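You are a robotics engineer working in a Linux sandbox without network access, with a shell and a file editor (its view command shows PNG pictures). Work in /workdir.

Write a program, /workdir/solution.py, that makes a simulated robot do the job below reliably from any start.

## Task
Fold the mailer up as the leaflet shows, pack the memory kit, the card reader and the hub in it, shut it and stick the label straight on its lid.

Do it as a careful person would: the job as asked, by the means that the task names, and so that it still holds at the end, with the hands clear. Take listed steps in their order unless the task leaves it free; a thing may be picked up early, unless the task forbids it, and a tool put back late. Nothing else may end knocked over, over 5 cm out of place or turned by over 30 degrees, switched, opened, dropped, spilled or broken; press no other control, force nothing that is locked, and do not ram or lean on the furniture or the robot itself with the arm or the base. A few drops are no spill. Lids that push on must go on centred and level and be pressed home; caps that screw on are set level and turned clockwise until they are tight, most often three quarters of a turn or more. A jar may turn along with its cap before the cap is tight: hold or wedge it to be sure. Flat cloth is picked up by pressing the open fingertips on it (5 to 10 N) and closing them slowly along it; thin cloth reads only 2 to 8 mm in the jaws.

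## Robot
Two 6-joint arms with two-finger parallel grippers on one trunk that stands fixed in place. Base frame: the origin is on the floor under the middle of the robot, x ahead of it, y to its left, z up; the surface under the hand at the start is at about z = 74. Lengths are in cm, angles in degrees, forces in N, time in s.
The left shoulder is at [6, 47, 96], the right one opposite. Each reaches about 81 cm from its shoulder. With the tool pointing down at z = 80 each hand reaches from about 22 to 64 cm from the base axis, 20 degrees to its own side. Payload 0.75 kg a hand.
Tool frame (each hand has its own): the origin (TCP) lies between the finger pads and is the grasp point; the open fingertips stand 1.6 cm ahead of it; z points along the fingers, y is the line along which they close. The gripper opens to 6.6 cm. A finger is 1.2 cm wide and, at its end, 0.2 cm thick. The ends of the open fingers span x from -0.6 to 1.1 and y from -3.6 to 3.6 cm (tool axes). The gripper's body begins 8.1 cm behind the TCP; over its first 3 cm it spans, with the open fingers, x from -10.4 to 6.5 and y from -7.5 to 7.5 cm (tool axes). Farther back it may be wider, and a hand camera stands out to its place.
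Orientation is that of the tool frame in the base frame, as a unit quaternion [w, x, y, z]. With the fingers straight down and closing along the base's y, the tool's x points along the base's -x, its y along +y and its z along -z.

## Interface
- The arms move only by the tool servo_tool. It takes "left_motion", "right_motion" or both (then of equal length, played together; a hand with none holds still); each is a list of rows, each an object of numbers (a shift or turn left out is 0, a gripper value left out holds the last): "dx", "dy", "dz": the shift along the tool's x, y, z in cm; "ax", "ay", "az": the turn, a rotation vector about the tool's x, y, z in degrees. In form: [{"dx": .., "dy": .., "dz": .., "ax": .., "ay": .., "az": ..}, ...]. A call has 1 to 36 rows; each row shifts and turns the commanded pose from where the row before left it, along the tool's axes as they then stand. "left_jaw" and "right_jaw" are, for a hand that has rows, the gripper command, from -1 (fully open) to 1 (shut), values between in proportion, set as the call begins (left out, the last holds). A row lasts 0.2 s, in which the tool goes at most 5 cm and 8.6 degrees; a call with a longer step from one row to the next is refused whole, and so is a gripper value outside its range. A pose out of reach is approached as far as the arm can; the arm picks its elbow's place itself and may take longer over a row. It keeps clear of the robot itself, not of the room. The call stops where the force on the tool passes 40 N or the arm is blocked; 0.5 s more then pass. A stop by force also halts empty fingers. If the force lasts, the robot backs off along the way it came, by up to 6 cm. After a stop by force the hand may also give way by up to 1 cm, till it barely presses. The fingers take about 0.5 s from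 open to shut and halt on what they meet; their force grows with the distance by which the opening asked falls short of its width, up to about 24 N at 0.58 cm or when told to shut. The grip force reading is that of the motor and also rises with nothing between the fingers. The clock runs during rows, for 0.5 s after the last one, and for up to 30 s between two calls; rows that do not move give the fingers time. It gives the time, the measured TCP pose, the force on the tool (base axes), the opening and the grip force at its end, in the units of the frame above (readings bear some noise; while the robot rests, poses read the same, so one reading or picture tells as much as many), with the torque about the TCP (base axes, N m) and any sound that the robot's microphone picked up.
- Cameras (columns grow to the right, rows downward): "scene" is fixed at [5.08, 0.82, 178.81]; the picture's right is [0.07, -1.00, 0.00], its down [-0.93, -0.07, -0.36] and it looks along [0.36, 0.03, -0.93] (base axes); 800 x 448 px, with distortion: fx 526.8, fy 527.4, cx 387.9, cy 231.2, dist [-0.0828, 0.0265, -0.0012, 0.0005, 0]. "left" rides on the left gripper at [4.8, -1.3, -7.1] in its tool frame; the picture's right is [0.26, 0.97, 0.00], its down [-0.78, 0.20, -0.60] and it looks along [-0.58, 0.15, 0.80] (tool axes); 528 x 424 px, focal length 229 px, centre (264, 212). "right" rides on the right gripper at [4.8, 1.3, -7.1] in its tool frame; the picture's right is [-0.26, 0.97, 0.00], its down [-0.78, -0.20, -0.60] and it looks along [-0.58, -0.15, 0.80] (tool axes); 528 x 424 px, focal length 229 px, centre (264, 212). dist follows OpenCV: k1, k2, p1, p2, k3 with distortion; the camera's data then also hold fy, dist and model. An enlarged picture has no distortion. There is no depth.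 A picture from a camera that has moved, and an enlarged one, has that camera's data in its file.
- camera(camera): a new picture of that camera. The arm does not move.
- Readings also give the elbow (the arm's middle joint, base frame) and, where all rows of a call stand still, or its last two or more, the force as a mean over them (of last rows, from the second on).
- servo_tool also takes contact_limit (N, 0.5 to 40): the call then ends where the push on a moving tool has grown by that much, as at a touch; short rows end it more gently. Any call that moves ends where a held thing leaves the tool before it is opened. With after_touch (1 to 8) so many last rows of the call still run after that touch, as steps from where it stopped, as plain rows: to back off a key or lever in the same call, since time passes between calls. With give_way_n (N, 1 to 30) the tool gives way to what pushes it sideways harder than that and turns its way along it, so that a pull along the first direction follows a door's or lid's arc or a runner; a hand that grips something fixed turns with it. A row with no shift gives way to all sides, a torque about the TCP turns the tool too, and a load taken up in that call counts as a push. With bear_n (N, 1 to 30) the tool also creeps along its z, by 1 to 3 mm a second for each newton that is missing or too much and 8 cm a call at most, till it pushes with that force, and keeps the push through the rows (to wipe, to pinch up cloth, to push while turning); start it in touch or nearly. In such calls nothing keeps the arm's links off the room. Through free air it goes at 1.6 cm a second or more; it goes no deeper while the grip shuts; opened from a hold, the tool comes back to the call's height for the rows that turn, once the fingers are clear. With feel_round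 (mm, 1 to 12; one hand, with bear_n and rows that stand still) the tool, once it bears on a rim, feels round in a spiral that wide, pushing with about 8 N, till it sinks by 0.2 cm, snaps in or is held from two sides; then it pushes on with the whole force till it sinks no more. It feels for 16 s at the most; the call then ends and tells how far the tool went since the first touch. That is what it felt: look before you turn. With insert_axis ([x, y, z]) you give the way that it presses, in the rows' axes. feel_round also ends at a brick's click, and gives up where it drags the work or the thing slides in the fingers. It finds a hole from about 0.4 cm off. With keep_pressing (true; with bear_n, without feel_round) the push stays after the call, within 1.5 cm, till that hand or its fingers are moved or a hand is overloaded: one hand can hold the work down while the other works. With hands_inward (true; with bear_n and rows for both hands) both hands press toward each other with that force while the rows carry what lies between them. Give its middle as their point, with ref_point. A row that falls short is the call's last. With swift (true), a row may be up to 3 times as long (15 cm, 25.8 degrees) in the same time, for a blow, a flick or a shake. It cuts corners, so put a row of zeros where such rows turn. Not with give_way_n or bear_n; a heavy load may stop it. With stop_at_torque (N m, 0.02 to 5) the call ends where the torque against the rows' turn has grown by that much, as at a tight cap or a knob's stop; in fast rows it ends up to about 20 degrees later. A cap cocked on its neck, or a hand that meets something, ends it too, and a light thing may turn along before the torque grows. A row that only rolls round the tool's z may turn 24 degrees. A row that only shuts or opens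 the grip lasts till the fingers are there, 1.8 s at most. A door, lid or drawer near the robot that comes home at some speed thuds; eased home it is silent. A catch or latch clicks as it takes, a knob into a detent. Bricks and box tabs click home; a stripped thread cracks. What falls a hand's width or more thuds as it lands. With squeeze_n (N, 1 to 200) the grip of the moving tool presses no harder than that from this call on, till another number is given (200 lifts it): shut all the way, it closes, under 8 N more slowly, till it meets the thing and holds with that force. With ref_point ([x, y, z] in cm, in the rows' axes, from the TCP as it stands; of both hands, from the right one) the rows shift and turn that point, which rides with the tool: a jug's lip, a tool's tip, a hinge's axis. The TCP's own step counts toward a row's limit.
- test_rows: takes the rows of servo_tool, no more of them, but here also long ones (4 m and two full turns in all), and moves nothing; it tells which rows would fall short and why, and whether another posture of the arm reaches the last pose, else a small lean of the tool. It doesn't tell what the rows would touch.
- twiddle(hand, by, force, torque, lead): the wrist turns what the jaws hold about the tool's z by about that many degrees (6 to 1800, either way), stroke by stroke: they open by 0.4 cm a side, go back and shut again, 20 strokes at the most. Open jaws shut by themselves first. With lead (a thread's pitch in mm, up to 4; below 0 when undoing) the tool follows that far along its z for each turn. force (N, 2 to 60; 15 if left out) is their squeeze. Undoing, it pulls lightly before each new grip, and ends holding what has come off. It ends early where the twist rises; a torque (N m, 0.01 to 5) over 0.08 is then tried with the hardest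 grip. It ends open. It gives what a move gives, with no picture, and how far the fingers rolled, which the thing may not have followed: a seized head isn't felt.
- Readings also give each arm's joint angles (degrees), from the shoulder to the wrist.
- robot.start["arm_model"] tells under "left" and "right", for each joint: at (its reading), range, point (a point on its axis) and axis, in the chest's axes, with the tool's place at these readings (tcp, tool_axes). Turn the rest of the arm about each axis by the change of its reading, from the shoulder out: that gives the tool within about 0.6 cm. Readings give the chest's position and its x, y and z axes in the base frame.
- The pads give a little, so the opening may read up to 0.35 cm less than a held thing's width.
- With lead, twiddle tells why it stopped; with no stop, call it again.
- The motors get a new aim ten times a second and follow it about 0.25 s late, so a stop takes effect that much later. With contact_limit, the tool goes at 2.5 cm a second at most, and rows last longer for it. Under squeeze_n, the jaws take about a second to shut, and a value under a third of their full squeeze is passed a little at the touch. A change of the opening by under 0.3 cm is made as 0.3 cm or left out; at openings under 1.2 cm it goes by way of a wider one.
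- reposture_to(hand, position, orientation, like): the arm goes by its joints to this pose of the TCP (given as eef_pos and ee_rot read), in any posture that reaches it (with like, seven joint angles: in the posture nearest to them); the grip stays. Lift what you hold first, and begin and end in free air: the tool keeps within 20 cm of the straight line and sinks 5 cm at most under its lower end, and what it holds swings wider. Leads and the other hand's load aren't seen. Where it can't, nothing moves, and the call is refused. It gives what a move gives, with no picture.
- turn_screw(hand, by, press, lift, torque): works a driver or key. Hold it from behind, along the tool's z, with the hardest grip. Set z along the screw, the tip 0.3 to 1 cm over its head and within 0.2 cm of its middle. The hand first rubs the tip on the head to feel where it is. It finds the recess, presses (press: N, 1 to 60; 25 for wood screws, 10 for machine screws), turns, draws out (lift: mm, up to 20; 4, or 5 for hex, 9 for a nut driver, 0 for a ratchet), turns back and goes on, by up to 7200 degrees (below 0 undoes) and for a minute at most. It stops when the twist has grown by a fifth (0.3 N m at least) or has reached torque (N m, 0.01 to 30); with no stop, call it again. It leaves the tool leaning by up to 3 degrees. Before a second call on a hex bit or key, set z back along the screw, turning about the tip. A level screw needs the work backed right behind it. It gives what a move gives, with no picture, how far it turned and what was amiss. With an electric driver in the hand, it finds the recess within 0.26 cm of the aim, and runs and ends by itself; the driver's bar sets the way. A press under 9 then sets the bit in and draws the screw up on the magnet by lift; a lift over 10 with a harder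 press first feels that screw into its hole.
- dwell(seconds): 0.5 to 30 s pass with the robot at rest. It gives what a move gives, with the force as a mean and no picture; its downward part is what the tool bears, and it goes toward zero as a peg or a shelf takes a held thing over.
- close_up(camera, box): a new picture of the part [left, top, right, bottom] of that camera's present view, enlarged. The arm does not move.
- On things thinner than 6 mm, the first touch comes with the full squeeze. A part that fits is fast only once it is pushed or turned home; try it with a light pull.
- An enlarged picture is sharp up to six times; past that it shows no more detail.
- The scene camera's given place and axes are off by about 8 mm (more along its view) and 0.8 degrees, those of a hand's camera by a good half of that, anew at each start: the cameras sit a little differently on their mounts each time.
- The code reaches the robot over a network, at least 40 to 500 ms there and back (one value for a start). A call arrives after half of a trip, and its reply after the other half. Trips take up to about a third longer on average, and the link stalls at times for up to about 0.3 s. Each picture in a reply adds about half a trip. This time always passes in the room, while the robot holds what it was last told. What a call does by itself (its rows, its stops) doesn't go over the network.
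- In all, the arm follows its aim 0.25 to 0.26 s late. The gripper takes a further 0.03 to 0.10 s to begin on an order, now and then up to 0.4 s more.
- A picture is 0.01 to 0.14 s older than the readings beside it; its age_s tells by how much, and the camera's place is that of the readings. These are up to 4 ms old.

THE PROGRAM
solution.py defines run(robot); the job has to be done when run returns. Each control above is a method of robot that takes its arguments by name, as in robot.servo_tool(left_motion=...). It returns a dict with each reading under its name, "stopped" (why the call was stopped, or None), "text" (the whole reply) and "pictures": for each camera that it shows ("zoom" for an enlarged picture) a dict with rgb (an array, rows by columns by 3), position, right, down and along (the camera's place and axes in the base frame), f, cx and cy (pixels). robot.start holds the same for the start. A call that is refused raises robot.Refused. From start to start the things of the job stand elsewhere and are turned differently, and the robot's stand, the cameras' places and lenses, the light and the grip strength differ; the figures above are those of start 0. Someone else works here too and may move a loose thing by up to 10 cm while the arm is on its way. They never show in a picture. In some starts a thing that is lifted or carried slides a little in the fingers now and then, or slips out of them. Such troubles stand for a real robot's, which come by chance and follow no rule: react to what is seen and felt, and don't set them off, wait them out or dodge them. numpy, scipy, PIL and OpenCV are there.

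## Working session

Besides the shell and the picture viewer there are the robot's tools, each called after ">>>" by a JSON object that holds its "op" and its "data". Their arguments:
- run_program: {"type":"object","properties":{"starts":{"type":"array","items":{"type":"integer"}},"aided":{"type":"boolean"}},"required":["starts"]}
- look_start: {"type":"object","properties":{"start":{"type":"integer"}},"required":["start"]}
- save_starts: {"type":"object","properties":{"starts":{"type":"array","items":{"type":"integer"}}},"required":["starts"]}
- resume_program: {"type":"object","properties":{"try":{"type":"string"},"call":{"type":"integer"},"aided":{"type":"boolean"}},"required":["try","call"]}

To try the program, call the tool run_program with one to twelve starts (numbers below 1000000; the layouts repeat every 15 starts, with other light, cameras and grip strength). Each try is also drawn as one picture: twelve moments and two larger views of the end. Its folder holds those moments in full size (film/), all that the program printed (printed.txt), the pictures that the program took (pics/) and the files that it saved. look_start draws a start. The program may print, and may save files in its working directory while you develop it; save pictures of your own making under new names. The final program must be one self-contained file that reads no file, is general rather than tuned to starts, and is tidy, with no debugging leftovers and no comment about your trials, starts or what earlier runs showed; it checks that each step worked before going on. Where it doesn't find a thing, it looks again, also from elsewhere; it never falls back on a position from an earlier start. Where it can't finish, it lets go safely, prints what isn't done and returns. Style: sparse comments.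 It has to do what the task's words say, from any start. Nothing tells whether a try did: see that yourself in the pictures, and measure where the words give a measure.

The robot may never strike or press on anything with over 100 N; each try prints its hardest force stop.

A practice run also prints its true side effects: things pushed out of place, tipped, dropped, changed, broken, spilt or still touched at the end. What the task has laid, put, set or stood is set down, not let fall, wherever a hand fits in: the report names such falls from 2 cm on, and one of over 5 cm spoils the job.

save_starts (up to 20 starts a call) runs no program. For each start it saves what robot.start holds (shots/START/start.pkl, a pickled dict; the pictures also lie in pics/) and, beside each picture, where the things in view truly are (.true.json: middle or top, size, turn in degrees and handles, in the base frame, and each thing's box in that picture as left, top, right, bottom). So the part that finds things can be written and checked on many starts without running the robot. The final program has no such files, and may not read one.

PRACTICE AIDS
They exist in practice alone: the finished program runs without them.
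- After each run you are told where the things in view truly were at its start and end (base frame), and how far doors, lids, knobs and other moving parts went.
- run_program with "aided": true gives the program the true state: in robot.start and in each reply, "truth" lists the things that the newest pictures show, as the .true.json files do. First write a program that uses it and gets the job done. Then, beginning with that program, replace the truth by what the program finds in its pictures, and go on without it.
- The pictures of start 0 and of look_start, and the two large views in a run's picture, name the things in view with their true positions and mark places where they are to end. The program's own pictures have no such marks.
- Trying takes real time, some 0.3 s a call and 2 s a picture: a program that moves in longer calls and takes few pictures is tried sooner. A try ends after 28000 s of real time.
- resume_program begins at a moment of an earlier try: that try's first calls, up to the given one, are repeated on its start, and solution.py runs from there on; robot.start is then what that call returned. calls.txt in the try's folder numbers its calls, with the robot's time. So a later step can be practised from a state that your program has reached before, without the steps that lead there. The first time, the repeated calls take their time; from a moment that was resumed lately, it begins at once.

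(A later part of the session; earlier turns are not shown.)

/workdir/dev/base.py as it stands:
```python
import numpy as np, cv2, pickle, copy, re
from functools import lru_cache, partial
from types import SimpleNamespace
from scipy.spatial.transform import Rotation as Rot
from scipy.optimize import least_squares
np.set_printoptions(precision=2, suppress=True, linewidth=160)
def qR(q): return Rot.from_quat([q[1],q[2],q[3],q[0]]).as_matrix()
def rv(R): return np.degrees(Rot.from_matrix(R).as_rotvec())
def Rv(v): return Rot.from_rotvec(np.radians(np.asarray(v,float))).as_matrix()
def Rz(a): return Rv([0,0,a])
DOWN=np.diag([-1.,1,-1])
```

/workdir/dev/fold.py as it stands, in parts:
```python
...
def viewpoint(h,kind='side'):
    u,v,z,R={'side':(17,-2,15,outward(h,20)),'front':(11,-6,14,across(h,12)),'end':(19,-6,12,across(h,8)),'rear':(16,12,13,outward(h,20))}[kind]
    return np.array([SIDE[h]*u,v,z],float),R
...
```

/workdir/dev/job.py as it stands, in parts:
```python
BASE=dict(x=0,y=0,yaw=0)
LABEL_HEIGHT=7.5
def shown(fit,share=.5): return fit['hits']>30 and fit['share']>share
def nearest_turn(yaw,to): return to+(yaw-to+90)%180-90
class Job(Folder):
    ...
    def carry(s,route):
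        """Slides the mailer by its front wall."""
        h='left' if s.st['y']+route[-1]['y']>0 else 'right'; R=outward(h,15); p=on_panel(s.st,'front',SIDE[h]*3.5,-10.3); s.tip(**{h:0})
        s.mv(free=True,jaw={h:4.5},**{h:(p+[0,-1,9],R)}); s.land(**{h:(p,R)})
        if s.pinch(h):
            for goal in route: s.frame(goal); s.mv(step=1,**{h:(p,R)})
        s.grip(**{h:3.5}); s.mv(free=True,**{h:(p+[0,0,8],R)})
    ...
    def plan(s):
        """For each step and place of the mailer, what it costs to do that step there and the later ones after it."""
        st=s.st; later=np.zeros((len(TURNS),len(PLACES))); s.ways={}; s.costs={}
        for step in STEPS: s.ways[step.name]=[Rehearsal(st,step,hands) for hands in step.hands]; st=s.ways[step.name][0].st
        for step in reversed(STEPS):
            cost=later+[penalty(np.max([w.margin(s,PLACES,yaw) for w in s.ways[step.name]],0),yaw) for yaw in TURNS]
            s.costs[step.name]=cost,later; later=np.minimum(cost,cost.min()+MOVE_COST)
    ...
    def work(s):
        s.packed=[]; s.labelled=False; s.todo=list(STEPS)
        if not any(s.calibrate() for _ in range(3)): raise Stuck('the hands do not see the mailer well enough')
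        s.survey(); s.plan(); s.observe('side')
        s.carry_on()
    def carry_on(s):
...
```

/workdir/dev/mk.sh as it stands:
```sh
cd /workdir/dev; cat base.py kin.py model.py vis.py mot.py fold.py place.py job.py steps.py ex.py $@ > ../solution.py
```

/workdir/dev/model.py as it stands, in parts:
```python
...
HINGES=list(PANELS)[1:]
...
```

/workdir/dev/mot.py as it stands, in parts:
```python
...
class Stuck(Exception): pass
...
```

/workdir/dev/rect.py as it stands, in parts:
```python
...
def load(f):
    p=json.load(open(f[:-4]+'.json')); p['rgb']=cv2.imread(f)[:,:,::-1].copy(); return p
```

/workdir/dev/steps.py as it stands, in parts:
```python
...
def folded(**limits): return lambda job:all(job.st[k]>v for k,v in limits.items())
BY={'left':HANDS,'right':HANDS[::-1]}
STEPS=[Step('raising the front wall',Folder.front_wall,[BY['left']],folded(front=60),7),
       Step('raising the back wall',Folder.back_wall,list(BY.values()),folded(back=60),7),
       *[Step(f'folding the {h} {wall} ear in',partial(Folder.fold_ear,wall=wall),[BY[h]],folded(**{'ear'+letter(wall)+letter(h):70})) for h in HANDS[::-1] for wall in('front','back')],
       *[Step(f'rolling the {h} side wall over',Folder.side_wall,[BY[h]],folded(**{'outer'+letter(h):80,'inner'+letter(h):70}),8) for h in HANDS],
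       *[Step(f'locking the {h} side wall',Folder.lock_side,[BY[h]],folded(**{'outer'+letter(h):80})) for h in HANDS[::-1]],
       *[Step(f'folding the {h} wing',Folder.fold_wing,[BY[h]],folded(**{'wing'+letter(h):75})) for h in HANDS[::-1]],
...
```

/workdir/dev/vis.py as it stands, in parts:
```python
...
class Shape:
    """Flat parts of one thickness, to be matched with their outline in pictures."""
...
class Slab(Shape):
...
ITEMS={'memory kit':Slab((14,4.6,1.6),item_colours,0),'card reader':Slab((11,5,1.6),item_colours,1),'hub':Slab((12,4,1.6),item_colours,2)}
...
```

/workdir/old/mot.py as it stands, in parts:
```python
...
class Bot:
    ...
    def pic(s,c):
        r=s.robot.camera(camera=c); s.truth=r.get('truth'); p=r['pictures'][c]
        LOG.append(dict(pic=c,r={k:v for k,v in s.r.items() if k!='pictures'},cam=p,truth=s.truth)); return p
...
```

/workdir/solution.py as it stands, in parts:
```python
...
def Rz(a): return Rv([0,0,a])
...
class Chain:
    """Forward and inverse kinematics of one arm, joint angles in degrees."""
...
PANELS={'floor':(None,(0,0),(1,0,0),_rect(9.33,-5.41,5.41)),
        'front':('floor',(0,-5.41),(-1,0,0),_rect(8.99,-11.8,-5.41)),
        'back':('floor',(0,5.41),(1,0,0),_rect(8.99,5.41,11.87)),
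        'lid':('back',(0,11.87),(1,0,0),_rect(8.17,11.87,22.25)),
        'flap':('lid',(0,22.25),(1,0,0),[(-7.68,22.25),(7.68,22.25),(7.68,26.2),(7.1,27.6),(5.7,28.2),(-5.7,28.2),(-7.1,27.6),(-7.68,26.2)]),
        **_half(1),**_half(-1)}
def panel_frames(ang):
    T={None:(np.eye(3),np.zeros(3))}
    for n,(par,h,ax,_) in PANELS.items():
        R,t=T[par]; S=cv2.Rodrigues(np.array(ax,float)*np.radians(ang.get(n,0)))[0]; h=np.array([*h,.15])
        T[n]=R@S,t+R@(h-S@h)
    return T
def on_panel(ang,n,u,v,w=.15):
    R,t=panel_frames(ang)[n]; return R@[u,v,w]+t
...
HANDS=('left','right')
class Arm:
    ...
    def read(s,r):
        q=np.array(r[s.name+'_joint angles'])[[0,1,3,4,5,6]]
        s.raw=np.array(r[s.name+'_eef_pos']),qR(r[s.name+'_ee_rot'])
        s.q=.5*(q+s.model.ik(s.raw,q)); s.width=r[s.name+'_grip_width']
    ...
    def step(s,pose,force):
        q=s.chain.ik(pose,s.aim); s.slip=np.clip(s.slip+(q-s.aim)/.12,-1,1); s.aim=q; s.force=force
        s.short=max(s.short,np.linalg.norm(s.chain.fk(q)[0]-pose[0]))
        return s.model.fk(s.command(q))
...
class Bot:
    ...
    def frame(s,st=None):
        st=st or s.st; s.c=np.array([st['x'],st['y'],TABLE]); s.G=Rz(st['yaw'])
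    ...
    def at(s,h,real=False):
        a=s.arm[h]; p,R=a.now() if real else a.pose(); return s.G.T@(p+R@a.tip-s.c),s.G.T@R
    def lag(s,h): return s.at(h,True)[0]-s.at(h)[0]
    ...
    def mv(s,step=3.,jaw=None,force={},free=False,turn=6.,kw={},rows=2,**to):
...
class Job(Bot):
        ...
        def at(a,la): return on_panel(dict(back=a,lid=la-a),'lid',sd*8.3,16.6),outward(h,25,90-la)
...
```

```bash
cd /workdir/dev; python - <<'E'
s=open('job.py').read()
s=s.replace("h='left' if s.st['y']+route[-1]['y']>0 else 'right'; R=","h,o=BY['left' if s.st['y']+route[-1]['y']>0 else 'right']; R=")
s=s.replace("s.frame(goal); s.mv(step=1,**{h:(p,R)})","s.frame(goal); s.mv(step=1,**{h:(p,R),o:viewpoint(o)})")
s=s.replace("for step in STEPS: s.ways","for step in s.todo: s.ways").replace("reversed(STEPS)","reversed(s.todo)")
s=s.replace("LABEL_HEIGHT=7.5","LABEL_HEIGHT=7.5\nBY={'left':HANDS,'right':HANDS[::-1]}")
open('job.py','w').write(s)
s=open('steps.py').read()
s=s.replace("BY={'left':HANDS,'right':HANDS[::-1]}\n","")
open('steps.py','w').write(s)
E
cat > ex.py <<'E'
import glob,sys,traceback
ORACLE=False; RESUME=None; UNTIL=None; WATCH=()
_lf=open('log.txt','w'); _df=open('data.pkl','wb')
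def log(*a): print(*a,file=_lf); _lf.flush()
def dump(*a): pickle.dump(a,_df); _df.flush()
SHORT={'front wall':'front','back wall':'back','lid':'lid','tuck flap':'flap'}
for _s,_n in(('left','L'),('right','R')):
    SHORT.update({_s+' outer wall':'outer'+_n,_s+' wall top':'top'+_n,_s+' inner wall':'inner'+_n,_s+' front ear':'earF'+_n,_s+' back ear':'earB'+_n,_s+' lid wing':'wing'+_n})
def caller(skip=('play','mv','path','press','grip','land','f','hand_view','scene_view','fit','take_views','unhold')):
    f=sys._getframe(1)
    while f.f_code.co_name in skip or f.f_code.co_name[0]=='<': f=f.f_back
    return f.f_code.co_name
class Proxy:
    def __init__(s,robot): s.robot=robot; s.start=robot.start; s.n=0; s.truth=[]; s.Refused=robot.Refused; s.ang=dict.fromkeys(HINGES,0.); s.seen=set(); s.things={}
    def __getattr__(s,name):
        def f(**k):
            r=getattr(s.robot,name)(**k); s.n+=1
            if r.get('pictures'):
                s.truth=r.get('truth') or []; new={SHORT[t['name'][7:]]:t['now'] for t in s.truth if 'now' in t and t['name'][7:] in SHORT}; s.ang.update(new); s.seen|=set(new)
                s.things.update({t['name']:t for t in s.truth if 'now' not in t}); s.seen|={t['name'] for t in s.truth}; s.infer()
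            if name=='servo_tool':
                extra=[re.sub(r'\(the readings are from.*','',l) for l in r['text'].split('\n') if not re.match(r'(time|left_|right_|chest|left joints|right joints|truth|stops so far)',l)]
                if extra: log('  !!',s.n,caller(),' '.join(extra)[:170])
            return r
        return f
    def infer(s):
        m=[t for t in s.truth if t['name']=='mailer']; seen={SHORT[t['name'][7:]]:t['centre'] for t in s.truth if 'now' in t and t['name'][7:] in SHORT}
        miss={PANELS[n][0] for n in seen}; miss|={PANELS[n][0] for n in miss}; miss=sorted(miss-set(seen)-s.seen-{'floor',None})
        if not m or not miss or m[0]['tilt']>1: return
        m=m[0]; G=Rz(m['yaw']); c=np.array([*m['centre'][:2],m['centre'][2]-.12]); x0=np.array([s.ang.get(k,0.) for k in miss])
        def res(x):
            T=panel_frames({**s.ang,**dict(zip(miss,x))})
            return np.concatenate([G@(T[n][0]@[*(np.min(PANELS[n][3],0)+np.max(PANELS[n][3],0))/2,.15]+T[n][1])+c-p for n,p in seen.items()]+[(x-x0)*.002])
        x=least_squares(res,x0).x; s.ang.update({k:float(v) for k,v,v0 in zip(miss,x,x0) if abs(v-v0)>2.5})
def fmt(d): return ' '.join('%s=%.*f'%(k,1 if k in('x','y','z','yaw') else 0,v) for k,v in d.items())
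def brief(t): return t and (*t['centre'],t['yaw'],t['tilt'])
_fit=Shape.fit
def _slab_fit(s,views,st,*a):
    out=_fit(s,views,st,*a); name={id(v):k for k,v in{**ITEMS,'label':LABEL,'order tray':TRAY}.items()}[id(s)]
    log('   fit',caller(('_slab_fit',)),name,fmt(out[0]),'%d %.2f'%(out[1]['hits'],out[1]['share']),'true',brief(JOB.robot.things.get(name)))
    dump('slab',name,caller(('_slab_fit',)),[v.n for v in views],st,JOB.robot.things.get(name)); return out
Slab.fit=_slab_fit
class Dev(Job):
    last={}
    def keep(s,v):
        v.n=s.robot.n; dump('view',v.n,caller(('keep','hand_view','scene_view')),{**v.pic,'rgb':cv2.imencode('.png',v.pic['rgb'])[1]},v.pos0,v.R0,v.pivot,v.fix.copy(),v.sd,getattr(v,'q',None)); return v
    def hand_view(s,*a,**k): return s.keep(Job.hand_view(s,*a,**k))
    def scene_view(s,*a,**k): return s.keep(Job.scene_view(s,*a,**k))
    def observe(s,*kinds,**expected): s.robot.seen=set(); s.why=caller(('observe',)); Job.observe(s,*kinds,**expected)
    def estimate(s,views,expected):
        P=s.robot; st=Job.estimate(s,views,expected); m=P.things.get('mailer')
        if not m: log(' ',s.why,fmt({k:v for k,v in st.items() if k in expected or k not in HINGES})); dump('obs',s.why,[v.n for v in views],dict(s.st),expected,None,None); return st
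        for n in expected:
            if n not in P.seen and n[:3]!='top': Job.scene_view(s,s.c+s.G@on_panel({**P.ang,**({} if ORACLE else st)},n,*np.mean(PANELS[n][3],0)),11)
        if 'mailer' not in P.seen: Job.scene_view(s,s.c,14)
        m=P.things['mailer']; true={**P.ang,'x':m['centre'][0],'y':m['centre'][1],'yaw':m['yaw']}
        dump('obs',s.why,[v.n for v in views],dict(s.st),expected,true,set(P.seen))
        log(' ',s.why,'t%d'%s.r['time'],brief(m),'d(%.1f %.1f %.1f)'%tuple(st[k]-true[k] for k in('x','y','yaw')),
            *['%s=%.0f%s%s'%(k,true[k],'' if k in P.seen else '?','(%.0f)'%st[k] if abs(st[k]-true[k])>3 else '') for k in HINGES if k in expected or abs(true[k]-s.last.get(k,0))>3 or k in P.seen and abs(st[k]-true[k])>8])
        s.last=true
        if ORACLE:
            st.update({k:true[k] if k in P.seen or k in('front','back','outerL','outerR') or k[:3]=='top' else {**s.st,**expected}[k] for k in HINGES})
            if max(abs(st['x']-true['x']),abs(st['y']-true['y']),abs(st['yaw']-true['yaw'])/4)>.6: st.update({k:true[k] for k in('x','y','yaw')})
        return st
    def calibrate(s):
        ok=Job.calibrate(s); log('calibrate',ok,fmt({k:s.st[k] for k in('x','y','yaw')}),brief(s.robot.things.get('mailer')),s.scene_fix); dump('cal',{h:a.fix for h,a in s.arm.items()}); return ok
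    def feel(s,h,p,R):
        z=s.arm[h].fix[14]; Job.feel(s,h,p,R); log('   feel %s %.2f'%(h,z-s.arm[h].fix[14]))
    def route(s,goal): r=Job.route(s,goal); log('   move',fmt(r[0]),'>',fmt(goal)); return r
    def position(s,step):
        i=STEPS.index(step)
        if UNTIL is not None and i>=UNTIL: raise Stuck('until')
        s.count=getattr(s,'count',0)+1
        if not s.held or True: s.save('%d'%s.count); log('== %d [%d] %s call %d t%d'%(s.count,i,step.name,s.robot.n,s.r['time']))
        return Job.position(s,step)
    def save(s,tag):
        d={k:v for k,v in s.__dict__.items() if k not in('robot','arm','r','ways','costs','todo')}
        arms={h:{k:(v.__dict__ if isinstance(v,Chain) else v) for k,v in a.__dict__.items()} for h,a in s.arm.items()}
        dump('state',tag,d,arms,{k:getattr(s.robot,k) for k in('n','ang','things')},{k:v for k,v in s.r.items() if k!='pictures'},len(STEPS)-len(s.todo))
    def peek(s,tag,h=None,size=30):
        s.robot.seen=set(); Job.hand_view(s,h) if h else Job.scene_view(s,s.c+s.G@[0,2,4],size); P=s.robot
        log('    .',tag,brief(P.things.get('mailer')),*['%s=%.0f'%(k,P.ang[k]) for k in HINGES if abs(P.ang[k]-s.last.get(k,0))>2],'|',*[h[0]+str(s.at(h,True)[0].round(1))+str(s.lag(h).round(1)) for h in HANDS]); s.last=dict(P.ang)
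    def path(s,A,jaw=None,**fn):
        who=caller(('path',))
        if who not in WATCH: return Job.path(s,A,jaw,**fn)
        for part in np.array_split(A,max(1,len(A)//6)):
            stop=Job.path(s,part,jaw,**fn); s.peek('%s %.0f'%(who,part[-1]))
            if stop: return stop
def records(path):
    f=open(path,'rb')
    while True:
        try: yield pickle.load(f)
        except EOFError: return
def begin(robot):
    global JOB
    robot=Proxy(robot)
    if not RESUME: JOB=Dev(robot); return JOB
    _,_,d,arms,p,r,i=[x for x in records(glob.glob('/workdir/runs/%s*/data.pkl'%RESUME[0])[0]) if x[:2]==('state',str(RESUME[1]))][0]
    JOB=j=Dev.__new__(Dev); j.__dict__=d; robot.__dict__.update(p); j.robot=robot; j.r=r; j.arm={}; j.todo=STEPS[i:]; j.count=d.get('count',1)-1
    for h,a in arms.items():
        j.arm[h]=A=Arm.__new__(Arm); A.__dict__=a
        for k in('model','chain'): c=Chain.__new__(Chain); c.__dict__=a[k]; a[k]=c
    return j
def run(robot):
    j=begin(robot)
    try:
        if RESUME: j.plan(); j.carry_on()
        else: j.work()
        log('DONE t%d'%j.r['time'])
    except Stuck as e: log('STUCK',e)
    except Exception: log('ERROR',traceback.format_exc())
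E
echo "ORACLE=True" > cfg.py; sh mk.sh cfg.py; cd /tmp && python -c "exec(open('/workdir/solution.py').read()); print(len(STEPS))"
cat > /workdir/dev/l.sh <<'E'
# l.sh N [regex] [width]: logs of the last N runs
for d in $(ls -d /workdir/runs/* | sort | tail -${1:-1}); do echo "## $(basename $d)"; grep -E "${2:-.}" $d/log.txt | cut -c1-${3:-220}; done
E
```

```text
18
```

>>> {"op": "run_program", "data": {"starts": [3,5,8,7], "aided": true}}

```text
start 3: the program ran to its end; ended at 8 s after 6 calls; force stops 0; side effects: none; picture: runs/067_start3/film.png
truly, at the start (base frame, cm): mailer middle [35.4, 11.3, 74.1], turned -87.0 degrees; memory kit middle [45.4, 42.0, 75.2], turned 82.0 degrees; mailer inside top [35.8, 11.3, 74.3], turned -87.0 degrees; card reader middle [52.9, 40.9, 75.2], turned 82.0 degrees; hub middle [60.5, 39.9, 75.2], turned 82.0 degrees; label middle [32.9, -32.3, 81.5], turned -95.0 degrees; mailer right outer wall middle [35.9, -1.3, 74.1], turned to -0.0 degrees (shut 90.0, open 0.0); mailer right wall top middle [36.1, -4.8, 74.1], turned to 0.0 degrees (shut 90.0, open 0.0); mailer right inner wall middle [36.2, -8.4, 74.1], turned to 0.0 degrees (shut 90.0, open 0.0); mailer right front ear middle [27.4, -0.4, 74.1], turned to -0.0 degrees (shut 90.0, open 0.0); mailer right back ear middle [44.4, 0.3, 74.1], turned to 0.0 degrees (shut 90.0, open 0.0); mailer left inner wall middle [34.5, 31.0, 74.1], turned to 0.0 degrees (shut 90.0, open 0.0); mailer left wall top middle [34.6, 27.5, 74.1], turned to 0.0 degrees (shut 90.0, open 0.0); order tray middle [52.9, 40.9, 74.4], turned 82.0 degrees; mailer left back ear middle [43.3, 23.1, 74.1], turned to 0.0 degrees (shut 90.0, open 0.0); mailer front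 wall middle [26.7, 10.9, 74.1], turned to 0.0 degrees (shut 90.0, open 0.0)
truly, at the end (base frame, cm): mailer middle [35.4, 11.3, 74.1], turned -87.0 degrees; memory kit middle [45.4, 42.0, 75.2], turned 82.0 degrees; mailer inside top [35.8, 11.3, 74.3], turned -87.0 degrees; card reader middle [52.9, 40.9, 75.2], turned 82.0 degrees; hub middle [60.5, 39.9, 75.2], turned 82.0 degrees; label middle [32.9, -32.3, 81.5], turned -95.0 degrees; label feeder middle [37.1, -32.7, 77.7], turned -95.0 degrees; mailer left inner wall middle [34.5, 31.0, 74.1], turned to 0.0 degrees (shut 90.0, open 0.0); mailer left wall top middle [34.6, 27.5, 74.1], turned to 0.0 degrees (shut 90.0, open 0.0); mailer left outer wall middle [34.8, 23.9, 74.1], turned to -0.0 degrees (shut 90.0, open 0.0); mailer left front ear middle [26.3, 22.3, 74.1], turned to -0.0 degrees (shut 90.0, open 0.0); mailer left back ear middle [43.3, 23.1, 74.1], turned to 0.0 degrees (shut 90.0, open 0.0); mailer right inner wall middle [36.2, -8.4, 74.1], turned to 0.0 degrees (shut 90.0, open 0.0); mailer right wall top middle [36.1, -4.8, 74.1], turned to 0.0 degrees (shut 90.0, open 0.0); order tray middle [52.9, 40.9, 74.4], turned 82.0 degrees; mailer front wall middle [26.7, 10.9, 74.1], turned to 0.0 degrees (shut 90.0, open 0.0)
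truly, parts that move: mailer right outer wall turns from 90 (shut) to 0 (open) degrees: -0 at the start, -0 to -0 on the way, -0 at the end; mailer right wall top turns from 90 (shut) to 0 (open) degrees: 0 at the start, 0 to 0 on the way, 0 at the end; mailer right inner wall turns from 90 (shut) to 0 (open) degrees: 0 at the start, 0 to 0 on the way, 0 at the end; mailer right front ear turns from 90 (shut) to 0 (open) degrees: -0 at the start, -0 to -0 on the way, -0 at the end; mailer right back ear turns from 90 (shut) to 0 (open) degrees: 0 at the start, 0 to 0 on the way, 0 at the end; mailer left inner wall turns from 90 (shut) to 0 (open) degrees: 0 at the start, 0 to 0 on the way, 0 at the end; mailer left wall top turns from 90 (shut) to 0 (open) degrees: 0 at the start, 0 to 0 on the way, 0 at the end; mailer left back ear turns from 90 (shut) to 0 (open) degrees: 0 at the start, 0 to 0 on the way, 0 at the end

start 5: the program ran to its end; ended at 946 s after 521 calls; force stops 1, the hardest at 40 N; side effects: none; picture: runs/067_start5/film.png
truly, at the start (base frame, cm): mailer middle [34.3, 8.9, 74.1], turned -129.0 degrees; memory kit middle [45.7, 40.3, 75.2], turned 146.0 degrees; mailer inside top [34.6, 8.6, 74.3], turned -129.0 degrees; card reader middle [50.0, 46.5, 75.2], turned 146.0 degrees; hub middle [54.2, 52.8, 75.2], turned 146.0 degrees; label middle [45.6, -25.7, 81.5], turned -100.0 degrees; mailer right outer wall middle [26.4, -0.9, 74.1], turned to -0.0 degrees (shut 90.0, open 0.0); mailer right wall top middle [24.2, -3.7, 74.1], turned to 0.0 degrees (shut 90.0, open 0.0); mailer right back ear middle [33.8, -5.3, 74.1], turned to 0.0 degrees (shut 90.0, open 0.0); mailer right front ear middle [20.5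, 5.3, 74.1], turned to -0.0 degrees (shut 90.0, open 0.0); mailer right inner wall middle [22.0, -6.5, 74.1], turned to 0.0 degrees (shut 90.0, open 0.0); mailer back wall middle [41.0, 3.5, 74.1], turned to -0.0 degrees (shut 90.0, open 0.0); mailer front wall middle [27.5, 14.3, 74.1], turned to 0.0 degrees (shut 90.0, open 0.0); mailer right lid wing middle [41.0, -10.1, 74.1], turned to 0.0 degrees (shut 90.0, open 0.0); mailer lid middle [47.7, -1.8, 74.1], turned to -0.0 degrees (shut 90.0, open 0.0); mailer left outer wall middle [42.1, 18.7, 74.1], turned to -0.0 degrees (shut 90.0, open 0.0)
truly, at the end (base frame, cm): mailer middle [35.8, 3.3, 74.1], turned -89.0 degrees; memory kit middle [45.7, 40.3, 75.2], turned 146.0 degrees; mailer inside top [36.2, 3.3, 74.3], turned -89.0 degrees; card reader middle [50.0, 46.5, 75.2], turned 146.0 degrees; hub middle [54.2, 52.8, 75.2], turned 146.0 degrees; label middle [45.6, -25.7, 81.5], turned -100.0 degrees; mailer left wall top middle [35.6, 16.5, 79.6], turned to 57.3 degrees (shut 90.0, open 0.0); mailer left inner wall middle [35.6, 13.3, 80.5], turned to 60.0 degrees (shut 90.0, open 0.0); mailer right wall top middle [36.0, -5.7, 80.6], turned to 90.5 degrees (shut 90.0, open 0.0); mailer left lid wing middle [45.3, 14.1, 84.3], turned to -1.3 degrees (shut 90.0, open 0.0); mailer right lid wing middle [45.7, -7.1, 84.3], turned to -1.4 degrees (shut 90.0, open 0.0); mailer left outer wall middle [35.6, 14.7, 76.7], turned to 52.1 degrees (shut 90.0, open 0.0); mailer right outer wall middle [36.0, -6.0, 77.4], turned to 89.5 degrees (shut 90.0, open 0.0); mailer right front ear middle [32.8, -5.7, 77.4], turned to 89.4 degrees (shut 90.0, open 0.0); mailer left front ear middle [32.5, 12.3, 77.4],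 turned to 90.0 degrees (shut 90.0, open 0.0); mailer right inner wall middle [36.0, -5.3, 77.5], turned to 88.9 degrees (shut 90.0, open 0.0)
truly, parts that move: mailer right outer wall turns from 90 (shut) to 0 (open) degrees: -0 at the start, -8.5 to 90.7 on the way, 89.5 at the end; mailer right wall top turns from 90 (shut) to 0 (open) degrees: 0 at the start, -1.4 to 98.3 on the way, 90.5 at the end; mailer right back ear turns from 90 (shut) to 0 (open) degrees: 0 at the start, -69.3 to 0.9 on the way, -54.7 at the end; mailer right front ear turns from 90 (shut) to 0 (open) degrees: -0 at the start, -20.1 to 170.9 on the way, 89.4 at the end; mailer right inner wall turns from 90 (shut) to 0 (open) degrees: 0 at the start, -0.3 to 119.6 on the way, 88.9 at the end; mailer back wall turns from 90 (shut) to 0 (open) degrees: -0 at the start, -0.1 to 109.8 on the way, 84.6 at the end; mailer front wall turns from 90 (shut) to 0 (open) degrees: 0 at the start, 0 to 143.8 on the way, 87.8 at the end; mailer right lid wing turns from 90 (shut) to 0 (open) degrees: 0 at the start, -1.5 to 0.2 on the way, -1.4 at the end

start 8: the program ran to its end; ended at 952 s after 625 calls; force stops 5, the hardest at 48 N; side effects: post tray was pushed out of place; picture: runs/067_start8/film.png
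truly, at the start (base frame, cm): mailer middle [37.3, -8.7, 74.1], turned -109.0 degrees; memory kit middle [52.2, 21.3, 75.2], turned 172.0 degrees; mailer inside top [37.7, -8.9, 74.3], turned -109.0 degrees; card reader middle [53.2, 28.8, 75.2], turned 172.0 degrees; hub middle [54.2, 36.3, 75.2], turned 172.0 degrees; label middle [42.3, -41.3, 81.5], turned -69.0 degrees; mailer left front ear middle [32.8, 4.8, 74.1], turned to -0.0 degrees (shut 90.0, open 0.0); mailer left inner wall middle [43.6, 10.0, 74.1], turned to 0.0 degrees (shut 90.0, open 0.0); mailer left wall top middle [42.4, 6.6, 74.1], turned to 0.0 degrees (shut 90.0, open 0.0); mailer left outer wall middle [41.3, 3.2, 74.1], turned to -0.0 degrees (shut 90.0, open 0.0); mailer front wall middle [29.1, -6.0, 74.1], turned to 0.0 degrees (shut 90.0, open 0.0); mailer left back ear middle [49.0, -0.6, 74.1], turned to 0.0 degrees (shut 90.0, open 0.0); mailer right front ear middle [25.6, -16.8, 74.1], turned to -0.0 degrees (shut 90.0, open 0.0); mailer right outer wall middle [33.3, -20.7, 74.1], turned to -0.0 degrees (shut 90.0, open 0.0); order tray middle [53.2, 28.8, 74.4], turned 172.0 degrees; mailer right wall top middle [32.1, -24.1, 74.1], turned to 0.0 degrees (shut 90.0, open 0.0)
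truly, at the end (base frame, cm): mailer middle [39.5, -2.4, 74.1], turned -88.0 degrees; memory kit middle [48.2, 26.9, 75.2], turned 153.0 degrees; mailer inside top [39.9, -2.4, 74.3], turned -88.0 degrees; card reader middle [51.7, 33.6, 75.2], turned 153.0 degrees; hub middle [55.1, 40.4, 75.2], turned 153.0 degrees; label middle [42.3, -41.3, 81.5], turned -69.0 degrees; mailer right front ear middle [36.9, -11.8, 77.2], turned to 84.3 degrees (shut 90.0, open 0.0); mailer left inner wall middle [38.9, 12.2, 79.9], turned to 7.3 degrees (shut 90.0, open 0.0); mailer right lid wing middle [49.2, -12.7, 84.5], turned to -1.4 degrees (shut 90.0, open 0.0); mailer right back ear middle [43.1, -11.4, 77.4], turned to 86.6 degrees (shut 90.0, open 0.0); mailer left wall top middle [38.9, 13.0, 76.4], turned to 79.8 degrees (shut 90.0, open 0.0); mailer front wall middle [34.1, -2.7, 77.4], turned to 90.3 degrees (shut 90.0, open 0.0); mailer right outer wall middle [40.0, -15.0, 74.2], turned to 0.0 degrees (shut 90.0, open 0.0); mailer right wall top middle [40.2, -18.6, 74.2], turned to -0.0 degrees (shut 90.0, open 0.0); mailer lid middle [48.8, -2.1, 84.6], turned to -37.9 degrees (shut 90.0, open 0.0); mailer right inner wall middle [40.3, -22.1, 74.2], turned to -0.0 degrees (shut 90.0, open 0.0)
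truly, parts that move: mailer left front ear turns from 90 (shut) to 0 (open) degrees: -0 at the start, -68.8 to 172 on the way, 89.4 at the end; mailer left inner wall turns from 90 (shut) to 0 (open) degrees: 0 at the start, -50 to 119.6 on the way, 7.3 at the end; mailer left wall top turns from 90 (shut) to 0 (open) degrees: 0 at the start, -0.6 to 147.2 on the way, 79.8 at the end; mailer left outer wall turns from 90 (shut) to 0 (open) degrees: -0 at the start, -0 to 90.4 on the way, 17.2 at the end; mailer front wall turns from 90 (shut) to 0 (open) degrees: 0 at the start, 0 to 160.3 on the way, 90.3 at the end; mailer left back ear turns from 90 (shut) to 0 (open) degrees: 0 at the start, -38.5 to 167 on the way, 85 at the end; mailer right front ear turns from 90 (shut) to 0 (open) degrees: -0 at the start, -68.8 to 172 on the way, 84.3 at the end; mailer right outer wall turns from 90 (shut) to 0 (open) degrees: -0 at the start, -0.1 to 2.3 on the way, 0 at the end

start 7: the program ran to its end; ended at 1135 s after 723 calls; force stops 0; side effects: none; picture: runs/067_start7/film.png
truly, at the start (base frame, cm): mailer middle [36.1, 14.9, 74.1], turned -90.0 degrees; memory kit middle [53.7, 51.6, 75.2], turned 0.0 degrees; mailer inside top [36.5, 14.9, 74.3], turned -90.0 degrees; card reader middle [53.7, 44.0, 75.2], turned 0.0 degrees; hub middle [53.7, 36.4, 75.2], turned 0.0 degrees; label middle [38.8, -26.5, 81.5], turned -66.0 degrees; mailer right front ear middle [27.6, 3.5, 74.1], turned to -0.0 degrees (shut 90.0, open 0.0); mailer right outer wall middle [36.1, 2.3, 74.1], turned to -0.0 degrees (shut 90.0, open 0.0); mailer right wall top middle [36.1, -1.3, 74.1], turned to 0.0 degrees (shut 90.0, open 0.0); mailer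 front wall middle [27.4, 14.9, 74.1], turned to 0.0 degrees (shut 90.0, open 0.0); mailer right inner wall middle [36.1, -4.8, 74.1], turned to 0.0 degrees (shut 90.0, open 0.0); mailer right back ear middle [44.6, 3.5, 74.1], turned to 0.0 degrees (shut 90.0, open 0.0); mailer back wall middle [44.7, 14.9, 74.1], turned to -0.0 degrees (shut 90.0, open 0.0); mailer left front ear middle [27.6, 26.3, 74.1], turned to -0.0 degrees (shut 90.0, open 0.0); mailer left inner wall middle [36.1, 34.6, 74.1], turned to 0.0 degrees (shut 90.0, open 0.0); mailer left wall top middle [36.1, 31.1, 74.1], turned to 0.0 degrees (shut 90.0, open 0.0)
truly, at the end (base frame, cm): label middle [30.4, 8.0, 80.6], turned -90.0 degrees; mailer right wall top middle [30.2, 0.5, 80.7], turned to 82.3 degrees (shut 90.0, open 0.0); mailer left wall top middle [30.1, 18.6, 80.6], turned to 93.6 degrees (shut 90.0, open 0.0); mailer right outer wall middle [30.2, 0.2, 77.4], turned to 89.6 degrees (shut 90.0, open 0.0); mailer right lid wing middle [30.3, 1.5, 78.0], turned to 92.3 degrees (shut 90.0, open 0.0); mailer left outer wall middle [30.1, 18.9, 77.4], turned to 89.6 degrees (shut 90.0, open 0.0); mailer left lid wing middle [30.2, 17.8, 78.0], turned to 89.6 degrees (shut 90.0, open 0.0); mailer left inner wall middle [30.1, 18.2, 77.4], turned to 85.7 degrees (shut 90.0, open 0.0); mailer right back ear middle [37.8, -0.2, 77.3], turned to -70.1 degrees (shut 90.0, open 0.0); mailer lid middle [30.2, 9.6, 80.4], turned to 91.5 degrees (shut 90.0, open 0.0); mailer front wall middle [24.7, 9.5, 77.4], turned to 89.4 degrees (shut 90.0, open 0.0); mailer tuck flap middle [25.0, 9.5, 77.3], turned to 88.1 degrees (shut 90.0, open 0.0); mailer back wall middle [35.5, 9.6, 77.4], turned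 to 91.0 degrees (shut 90.0, open 0.0); label feeder middle [42.7, -24.7, 77.7], turned -66.0 degrees; order tray middle [53.7, 44.0, 74.4], turned 0.0 degrees
truly, parts that move: mailer right front ear turns from 90 (shut) to 0 (open) degrees: -0 at the start, -22.2 to 172 on the way, 89.5 at the end; mailer right outer wall turns from 90 (shut) to 0 (open) degrees: -0 at the start, -5.7 to 90.4 on the way, 89.6 at the end; mailer right wall top turns from 90 (shut) to 0 (open) degrees: 0 at the start, -0.6 to 86.9 on the way, 82.3 at the end; mailer front wall turns from 90 (shut) to 0 (open) degrees: 0 at the start, 0 to 144.5 on the way, 89.4 at the end; mailer right inner wall turns from 90 (shut) to 0 (open) degrees: 0 at the start, 0 to 108.5 on the way, 98.7 at the end; mailer right back ear turns from 90 (shut) to 0 (open) degrees: 0 at the start, -72.3 to 0.2 on the way, -70.1 at the end; mailer back wall turns from 90 (shut) to 0 (open) degrees: -0 at the start, -0 to 108.3 on the way, 91 at the end; mailer left front ear turns from 90 (shut) to 0 (open) degrees: -0 at the start, -22.2 to 167.7 on the way, 89.5 at the end
```

```bash
cd /workdir/runs; cat 067_start3/log.txt | cut -c1-200; cat 067_start7/log.txt | grep -v feel | cut -c1-230
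```

```text
STUCK the mailer is not to be seen
calibrate True x=36.0 y=15.3 yaw=-89.5 (36.1, 14.9, 74.1, -90.0, 0) [-0.06 -0.64  0.37  0.85  1.02 -0.58]
   fit locate memory kit x=53.6 y=52.7 yaw=-179.0 z=74.4 160 0.98 true (53.7, 51.6, 75.2, 0.0, 0)
   fit locate card reader x=54.1 y=45.0 yaw=-179.4 z=74.4 119 0.85 true (53.7, 44.0, 75.2, 0.0, 0)
   fit locate hub x=54.2 y=37.3 yaw=-179.2 z=74.4 90 0.66 true (53.7, 36.4, 75.2, 0.0, 0)
   fit locate label x=38.9 y=-26.1 yaw=-65.0 z=81.5 101 0.84 true (38.8, -26.5, 81.5, -66.0, 0)
   fit survey order tray x=53.6 y=44.9 yaw=-179.0 z=74.0 327 0.91 true (53.7, 44.0, 74.4, 0.0, 0)
  work t55 (36.1, 14.9, 74.1, -90.0, 0) d(-0.2 0.4 0.6)
== 1 [0] raising the front wall call 40 t55
   move x=37.5 y=11.6 yaw=-89.7 > x=39.0 y=8.0 yaw=-90.0
  position t72 (38.9, 8.4, 74.2, -91.0, 0) d(-0.0 0.5 0.5)
  front_wall t98 (39.0, 8.5, 74.1, -92.0, 0) d(0.0 0.4 0.9) front=4
== 2 [0] raising the front wall call 73 t98
  front_wall t137 (39.6, 8.3, 74.1, -93.0, 0) d(-0.0 0.4 0.2) front=86 earFR=-10(-3) earFL=-10
== 3 [1] raising the back wall call 96 t137
   move x=37.8 y=9.9 yaw=-87.4 > x=36.0 y=11.0 yaw=-82.0
  position t157 (35.8, 10.6, 74.2, -82.0, 0) d(-0.0 0.4 0.2)
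  back_wall t186 (35.6, 10.5, 74.1, -82.0, 0) d(0.0 0.5 0.9) back=-0 lid=18?
== 4 [1] raising the back wall call 134 t186
  back_wall t247 (36.1, 10.7, 74.2, -80.0, 0) d(-0.0 0.4 0.3) back=87? lid=-33?(-37) earBR=0?(-39) earBL=-39
== 5 [2] folding the right front ear in call 172 t247
  fold_ear t277 (37.7, 12.0, 74.1, -69.0, 0) d(0.0 0.5 0.2) lid=-37 earFR=8(88)
== 6 [2] folding the right front ear in call 186 t277
   move x=37.9 y=13.8 yaw=-79.4 > x=38.0 y=15.0 yaw=-90.0
  position t299 (37.7, 14.2, 74.1, -90.0, 0) d(-0.1 0.4 0.3) back=80? lid=-28?(-37)
  fold_ear t328 (37.7, 14.2, 74.1, -90.0, 0) d(-0.1 0.4 0.3) front=69 lid=-38 earFR=88
== 7 [3] folding the right back ear in call 216 t328
  fold_ear t349 (37.7, 14.2, 74.1, -90.0, 0) d(-0.0 0.5 0.6) earBR=0?(88)
== 8 [4] folding the left front ear in call 227 t349
   move x=36.3 y=9.8 yaw=-89.7 > x=35.0 y=5.0 yaw=-90.0
  position t373 (33.6, 4.6, 74.2, -90.0, 0) d(0.0 0.5 0.9) front=86? lid=-34?(-38)
   move x=34.3 y=5.0 yaw=-89.5 > x=35.0 y=5.0 yaw=-90.0
  position t389 (34.7, 4.4, 74.2, -90.0, 0) d(0.0 0.4 0.4)
  fold_ear t418 (34.7, 4.4, 74.1, -90.0, 0) d(-0.0 0.3 0.4) front=72 lid=-38 earBR=-38(88) earFL=89(85)
== 9 [5] folding the left back ear in call 272 t418
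  fold_ear t440 (34.6, 4.4, 74.1, -90.0, 0) d(0.1 0.3 0.4) earBL=89
== 10 [6] rolling the left side wall over call 282 t440
  side_wall t464 (34.6, 4.3, 74.1, -90.0, 0) d(0.0 0.3 0.4) outerL=5?(1) topL=-13?(0) innerL=17
== 11 [6] rolling the left side wall over call 298 t464
  side_wall t484 (34.6, 4.4, 74.1, -90.0, 0) d(0.1 0.3 0.4) outerL=33? topL=1(-4) innerL=19(23)
== 12 [6] rolling the left side wall over call 311 t484
  !! 343 roll_side heard: click, click
  roll_side t560 (33.4, 4.5, 74.1, -92.0, 0) d(0.1 0.4 0.5) front=88 back=85?(88) lid=-32?(-38) outerL=90 topL=80(95) innerL=99(94) earFL=90(75) earBL=90
== 13 [7] rolling the right side wall over call 358 t560
   move x=32.7 y=6.5 yaw=-92.7 > x=32.0 y=8.0 yaw=-94.0
  position t576 (31.9, 7.6, 74.1, -94.0, 0) d(-0.1 0.4 0.5)
  side_wall t618 (31.9, 7.7, 74.1, -94.0, 0) d(-0.1 0.4 0.8) back=88 lid=-39 outerR=4?(1) topR=-11?(-0) innerR=17
== 14 [7] rolling the right side wall over call 398 t618
  side_wall t638 (31.9, 7.7, 74.1, -94.0, 0) d(0.0 0.4 0.9) outerR=32? topR=1 innerR=19
== 15 [7] rolling the right side wall over call 411 t638
  !! 436 roll_side heard: click, click
  roll_side t707 (31.5, 7.8, 74.2, -93.0, 0) d(-0.1 0.4 -0.1) front=89? back=85?(89) lid=-34?(-39) outerR=90 topR=80(104) innerR=99(83) earFR=90(86) earBR=-37?(90) topL=95(81) innerL=85(99)
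== 16 [8] locking the right side wall call 453 t707
  lock_side t720 (31.5, 8.2, 74.1, -93.0, 0) d(-0.1 0.5 -0.0) lid=-30?(-39) topR=80(99) innerR=99(86)
== 17 [9] locking the left side wall call 465 t720
  lock_side t734 (31.5, 8.4, 74.2, -93.0, 0) d(-0.1 0.5 0.1) lid=-34?(-39) topL=95(105) innerL=86
== 18 [10] folding the right wing call 477 t734
  fold_wing t779 (31.7, 8.2, 74.1, -93.0, 0) d(-0.0 0.4 0.1) lid=-35?(-42) wingR=92(79)
== 19 [11] folding the left wing call 501 t779
  fold_wing t823 (31.6, 8.1, 74.1, -93.0, 0) d(0.1 0.5 0.2) lid=-37?(-42) wingL=92(87)
== 20 [12] folding the flap call 525 t823
  !! 536 fold_flap stopped in row 2 (left hand): the held thing left the tool; the commanded pose is now the measured one
  fold_flap t858 (30.9, 9.5, 74.1, -100.0, 0) d(-0.1 0.4 0.6) lid=-45?(-40) flap=0?(65)
== 21 [13] packing the memory kit call 552 t858
   move x=30.9 y=10.0 yaw=-94.7 > x=31.0 y=10.0 yaw=-90.0
  position t875 (31.1, 9.6, 74.1, -90.0, 0) d(-0.1 0.4 -0.0) lid=-40?
   fit sight_item memory kit x=53.2 y=52.3 yaw=180.6 z=74.3 76 0.93 true (53.7, 51.6, 75.2, 0.0, 0)
   fit sight_item memory kit x=53.0 y=52.3 yaw=180.7 z=74.2 76 0.93 true (53.7, 51.6, 75.2, 0.0, 0)
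   fit in_hand memory kit x=26.9 y=31.3 z=79.6 yaw=89.8 pitch=-1 45 0.63 true (27.2, 31.8, 80.6, -91.0, 0)
   fit in_hand memory kit x=31.2 y=10.7 z=76.8 yaw=89.3 pitch=0 25 0.36 true (31.1, 10.8, 77.9, -91.0, 0)
  pack t916 (30.8, 9.7, 74.1, -90.0, 0) d(-0.1 0.4 0.5) back=81?(86) lid=-33?(-40) flap=64? earBR=-65?(90)
== 22 [14] packing the card reader call 591 t916
   fit sight_item card reader x=53.5 y=44.7 yaw=180.6 z=74.2 56 0.80 true (53.7, 44.0, 75.2, 0.0, 0)
   fit sight_item card reader x=53.2 y=44.7 yaw=180.8 z=74.1 65 0.93 true (53.7, 44.0, 75.2, 0.0, 0)
   fit in_hand card reader x=26.7 y=32.1 z=79.7 yaw=90.5 pitch=1 36 0.55 true (27.0, 32.0, 80.7, -91.0, 0)
   fit in_hand card reader x=31.1 y=11.3 z=78.2 yaw=88.8 pitch=2 16 0.25 true (31.0, 11.1, 79.3, -91.0, 0)
  pack t957 (30.8, 9.7, 74.1, -90.0, 0) d(-0.1 0.4 0.5)
== 23 [15] packing the hub call 616 t957
   fit sight_item hub x=53.5 y=37.1 yaw=180.7 z=74.3 53 0.78 true (53.7, 36.4, 75.2, 0.0, 0)
   fit sight_item hub x=53.3 y=37.1 yaw=181.1 z=74.2 61 0.90 true (53.7, 36.4, 75.2, 0.0, 0)
   fit in_hand hub x=26.7 y=32.0 z=79.4 yaw=90.3 pitch=5 44 0.72 true (26.9, 31.9, 80.6, -90.0, 1)
   fit in_hand hub x=31.2 y=10.9 z=79.9 yaw=90.4 pitch=2 17 0.28 true (31.1, 10.6, 81.2, -90.0, 0)
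  pack t997 (30.8, 9.7, 74.1, -90.0, 0) d(-0.1 0.4 0.5)
== 24 [16] shutting the lid call 641 t997
  shut t1050 (29.7, 10.4, 74.1, -90.0, 0) d(-0.1 0.3 0.9) back=184?(92) lid=-137?(84) flap=64?(87)
== 25 [17] sticking the label on call 675 t1050
   fit locate label x=38.9 y=-26.1 yaw=-65.0 z=81.5 99 0.82 true (38.8, -26.5, 81.5, -66.0, 0)
   fit stick_label label x=29.8 y=9.0 z=85.0 yaw=-88.8 pitch=-27 roll=-7 54 0.90 true (29.7, 8.7, 84.8, -88.0, 27)
DONE t1135
```

```bash
cd /workdir/runs; for s in 5 8; do echo "#### $s"; cat 067_start$s/log.txt | grep -v -E 'feel|fit (loc|surv)' | sed 's/ d([^)]*)//; s/, 74.[12]//; s/== \([0-9]*\) .* call/==\1 c/' | cut -c1-200; done
```

```text
#### 5
calibrate True x=33.8 y=8.6 yaw=-128.9 (34.3, 8.9, -129.0, 0) [ 0.01 -0.64  0.06  0.39 -2.15  0.  ]
  work t68 (34.3, 8.9, -129.0, 0)
==1 c 40 t68
   move x=36.9 y=7.3 yaw=-109.4 > x=40.0 y=6.0 yaw=-90.0
  position t91 (38.8, 6.3, -100.0, 0)
  front_wall t123 (39.0, 6.4, -101.0, 0) front=5
==2 c 73 t123
  front_wall t166 (39.6, 6.2, -103.0, 0) front=85 earFR=-8(-4) earFL=-8
==3 c 95 t166
   move x=37.6 y=8.0 yaw=-94.3 > x=36.0 y=10.0 yaw=-86.0
  position t190 (36.2, 10.1, -86.0, 0)
  back_wall t222 (36.2, 9.9, -86.0, 0) back=-0 lid=21?
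==4 c 132 t222
  back_wall t293 (36.8, 9.8, -84.0, 0) back=88? lid=-29?(-36) earBR=1?(-42) earBL=-42
==5 c 170 t293
  fold_ear t327 (38.2, 11.0, -74.0, 0) lid=-37 earFR=5(88)
==6 c 184 t327
   move x=38.8 y=10.4 yaw=-82.2 > x=40.0 y=10.0 yaw=-90.0
  position t353 (40.1, 9.8, -90.0, 0) back=79?(83) lid=-28?(-37)
  fold_ear t385 (41.6, 11.2, -81.0, 0) back=84 lid=-37 earFR=10(87)
==7 c 214 t385
   move x=40.5 y=10.4 yaw=-85.6 > x=40.0 y=10.0 yaw=-90.0
  position t411 (40.3, 10.2, -89.0, 0) back=78?(82) lid=-29?(-37)
  fold_ear t443 (40.3, 10.2, -89.0, 0) front=70 back=82 lid=-38 earFR=89
==8 c 244 t443
  fold_ear t467 (40.4, 10.3, -88.0, 0) earBR=1?(88)
==9 c 255 t467
   move x=38.5 y=7.0 yaw=-89.2 > x=37.0 y=4.0 yaw=-90.0
  position t495 (36.4, 4.4, -89.0, 0) front=85? back=78?(81) lid=-30?(-38)
  fold_ear t528 (36.4, 4.4, -89.0, 0) front=71 back=81 lid=-38 earBR=-42(88) earFL=90
==10 c 286 t528
  fold_ear t553 (36.3, 4.3, -89.0, 0) earBL=90
==11 c 296 t553
  side_wall t582 (36.4, 4.3, -89.0, 0) outerL=4?(0) topL=-10?(0) innerL=14
==12 c 313 t582
  side_wall t605 (36.4, 4.3, -89.0, 0) outerL=33? topL=1(-4) innerL=16(19)
==13 c 326 t605
  !! 349 roll_side stopped in row 4 (left hand): the force on the tool passed its limit at 40 N 
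  !! 352 roll_side stopped in row 4 (left hand): the held thing left the tool; the commanded pose is now the measured one
  roll_side t699 (35.6, 3.5, -89.0, 0) front=85 back=81?(86) lid=-33?(-39) outerL=90 topL=70(97) innerL=109(95) earFL=90 earBL=90
==14 c 376 t699
  side_wall t748 (35.6, 3.6, -89.0, 0) back=86 lid=-39 topR=-9?(-0) innerR=12
==15 c 402 t748
  side_wall t771 (35.6, 3.6, -89.0, 0) outerR=32? topR=1 innerR=15
==16 c 415 t771
  !! 435 roll_side stopped in row 4 (right hand): the held thing left the tool; the commanded pose is now the measured one
  roll_side t860 (35.8, 3.4, -89.0, 0) front=86 back=76?(80) lid=-32?(-39) outerR=90 topR=74(96) innerR=105(90) earFR=90(84) earBR=-42?(90) outerL=52(81) topL=58(68) innerL=54(109)
==17 c 461 t860
  !! 466 seat heard: click, click
  lock_side t877 (35.8, 3.3, -89.0, 0) topR=90(102) innerR=89(84)
==18 c 473 t877
  lock_side t894 (35.8, 3.3, -89.0, 0) topL=53(73) innerL=63(80)
==19 c 485 t894
  lock_side t910 (35.8, 3.3, -89.0, 0) topL=58(72) innerL=58(78)
==20 c 497 t910
  lock_side t927 (35.8, 3.3, -89.0, 0) topL=58(76) innerL=60(78)
==21 c 509 t927
  lock_side t944 (35.8, 3.3, -89.0, 0) topL=57(74) innerL=60(79)
STUCK locking the left side wall did not work
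#### 8
calibrate True x=37.3 y=-8.8 yaw=-108.8 (37.3, -8.7, -109.0, 0) [ 0.2  -0.54 -0.58 -0.77  0.61  0.22]
  work t52 (37.3, -8.7, -109.0, 0)
==1 c 40 t52
   move x=37.6 y=-9.4 yaw=-103.4 > x=38.0 y=-10.0 yaw=-98.0
  position t67 (37.8, -9.6, -101.0, 0)
  front_wall t92 (38.2, -9.4, -102.0, 0) front=5
==2 c 73 t92
   move x=38.1 y=-9.8 yaw=-100.0 > x=38.0 y=-10.0 yaw=-98.0
  position t111 (38.3, -9.4, -101.0, 0)
   move x=38.1 y=-9.8 yaw=-99.8 > x=38.0 y=-10.0 yaw=-98.0
  position t126 (38.3, -9.5, -100.0, 0)
  front_wall t168 (38.8, -9.5, -101.0, 0) front=93(75) earFR=-34(3) earFL=-34(7)
==3 c 130 t168
  back_wall t198 (38.7, -9.6, -101.0, 0) front=88 back=-0 lid=18?
==4 c 153 t198
  back_wall t257 (39.1, -9.9, -102.0, 0) back=87? lid=-32?(-36) earBR=-38 earBL=0?(-38)
==5 c 191 t257
   move x=37.5 y=-3.5 yaw=-96.3 > x=36.0 y=3.0 yaw=-90.0
  position t275 (36.0, 2.7, -90.0, 0)
  fold_ear t304 (36.1, 2.7, -89.0, 0) front=79 lid=-36 earFR=89(84) earBL=-38(-22)
==6 c 219 t304
  fold_ear t326 (36.1, 2.7, -89.0, 0) back=80 earBR=87
==7 c 229 t326
  fold_ear t362 (36.6, 2.3, -91.0, 0) front=74 earFL=90
==8 c 246 t362
  fold_ear t383 (36.5, 2.2, -91.0, 0) back=66 earBL=85
==9 c 256 t383
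   move x=36.8 y=3.0 yaw=-90.5 > x=37.0 y=4.0 yaw=-90.0
  position t405 (35.0, 3.3, -91.0, 0) front=91? lid=-32?(-37)
  side_wall t436 (35.1, 3.3, -91.0, 0) innerL=14
==10 c 293 t436
  side_wall t455 (35.1, 3.3, -91.0, 0) outerL=32? topL=1 innerL=16(21)
==11 c 306 t455
  !! 333 roll_side stopped in row 4 (left hand): the held thing left the tool; the commanded pose is now the measured one
  roll_side t535 (36.3, 3.1, -94.0, 0) front=92 back=83?(87) earFR=65(86) earBR=82 outerL=52 topL=52(62) innerL=65(86) earFL=89 earBL=85(90)
==12 c 356 t535
   move x=36.7 y=3.5 yaw=-92.1 > x=37.0 y=4.0 yaw=-90.0
  position t550 (37.1, 3.9, -90.0, 0)
  roll_side t632 (37.9, -2.6, -90.0, 0) front=91 back=88?(93) lid=-38 outerR=0(9) earFR=85(65) earBR=87(82) outerL=42(103) topL=56(84) innerL=62(95) earFL=88(100) earBL=85?
==13 c 422 t632
  roll_side t715 (37.2, -6.7, -84.0, 0) front=92 back=88?(81) outerL=24(88) topL=80(85) innerL=7(95) earFL=88(92) earBL=85(90)
==14 c 473 t715
   move x=37.1 y=-1.4 yaw=-87.0 > x=37.0 y=4.0 yaw=-90.0
  position t732 (37.3, 4.0, -90.0, 0) back=85? lid=-33?(-38)
  !! 513 roll_side stopped in row 3 (left hand): the force on the tool passed its limit at 47 N 
  !! 524 roll_side stopped in row 3 (left hand): the force on the tool passed its limit at 40 N 
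  roll_side t824 (39.6, -2.2, -88.0, 0) front=90(94) back=85?(95) lid=-37 outerL=18(77) topL=80(37) innerL=7(88) earFL=89 earBL=85(90)
==15 c 543 t824
   move x=38.3 y=0.9 yaw=-89.0 > x=37.0 y=4.0 yaw=-90.0
  position t839 (37.1, 3.9, -90.0, 0) lid=-33?(-37)
  side_wall t869 (37.1, 3.9, -90.0, 0) outerL=25? topL=80(1) innerL=7(11)
==16 c 574 t869
  !! 595 roll_side stopped in row 3 (left hand): the force on the tool passed its limit at 48 N 
  !! 600 roll_side stopped in row 4 (left hand): the force on the tool passed its limit at 40 N 
  !! 606 roll_side stopped in row 3 (left hand): the force on the tool passed its limit at 40 N 
  roll_side t951 (39.5, -2.4, -88.0, 0) front=90(95) back=86?(94) lid=-38 outerL=17(65) topL=80(59) innerL=7(90) earFL=89 earBL=85
STUCK rolling the left side wall over did not work
```

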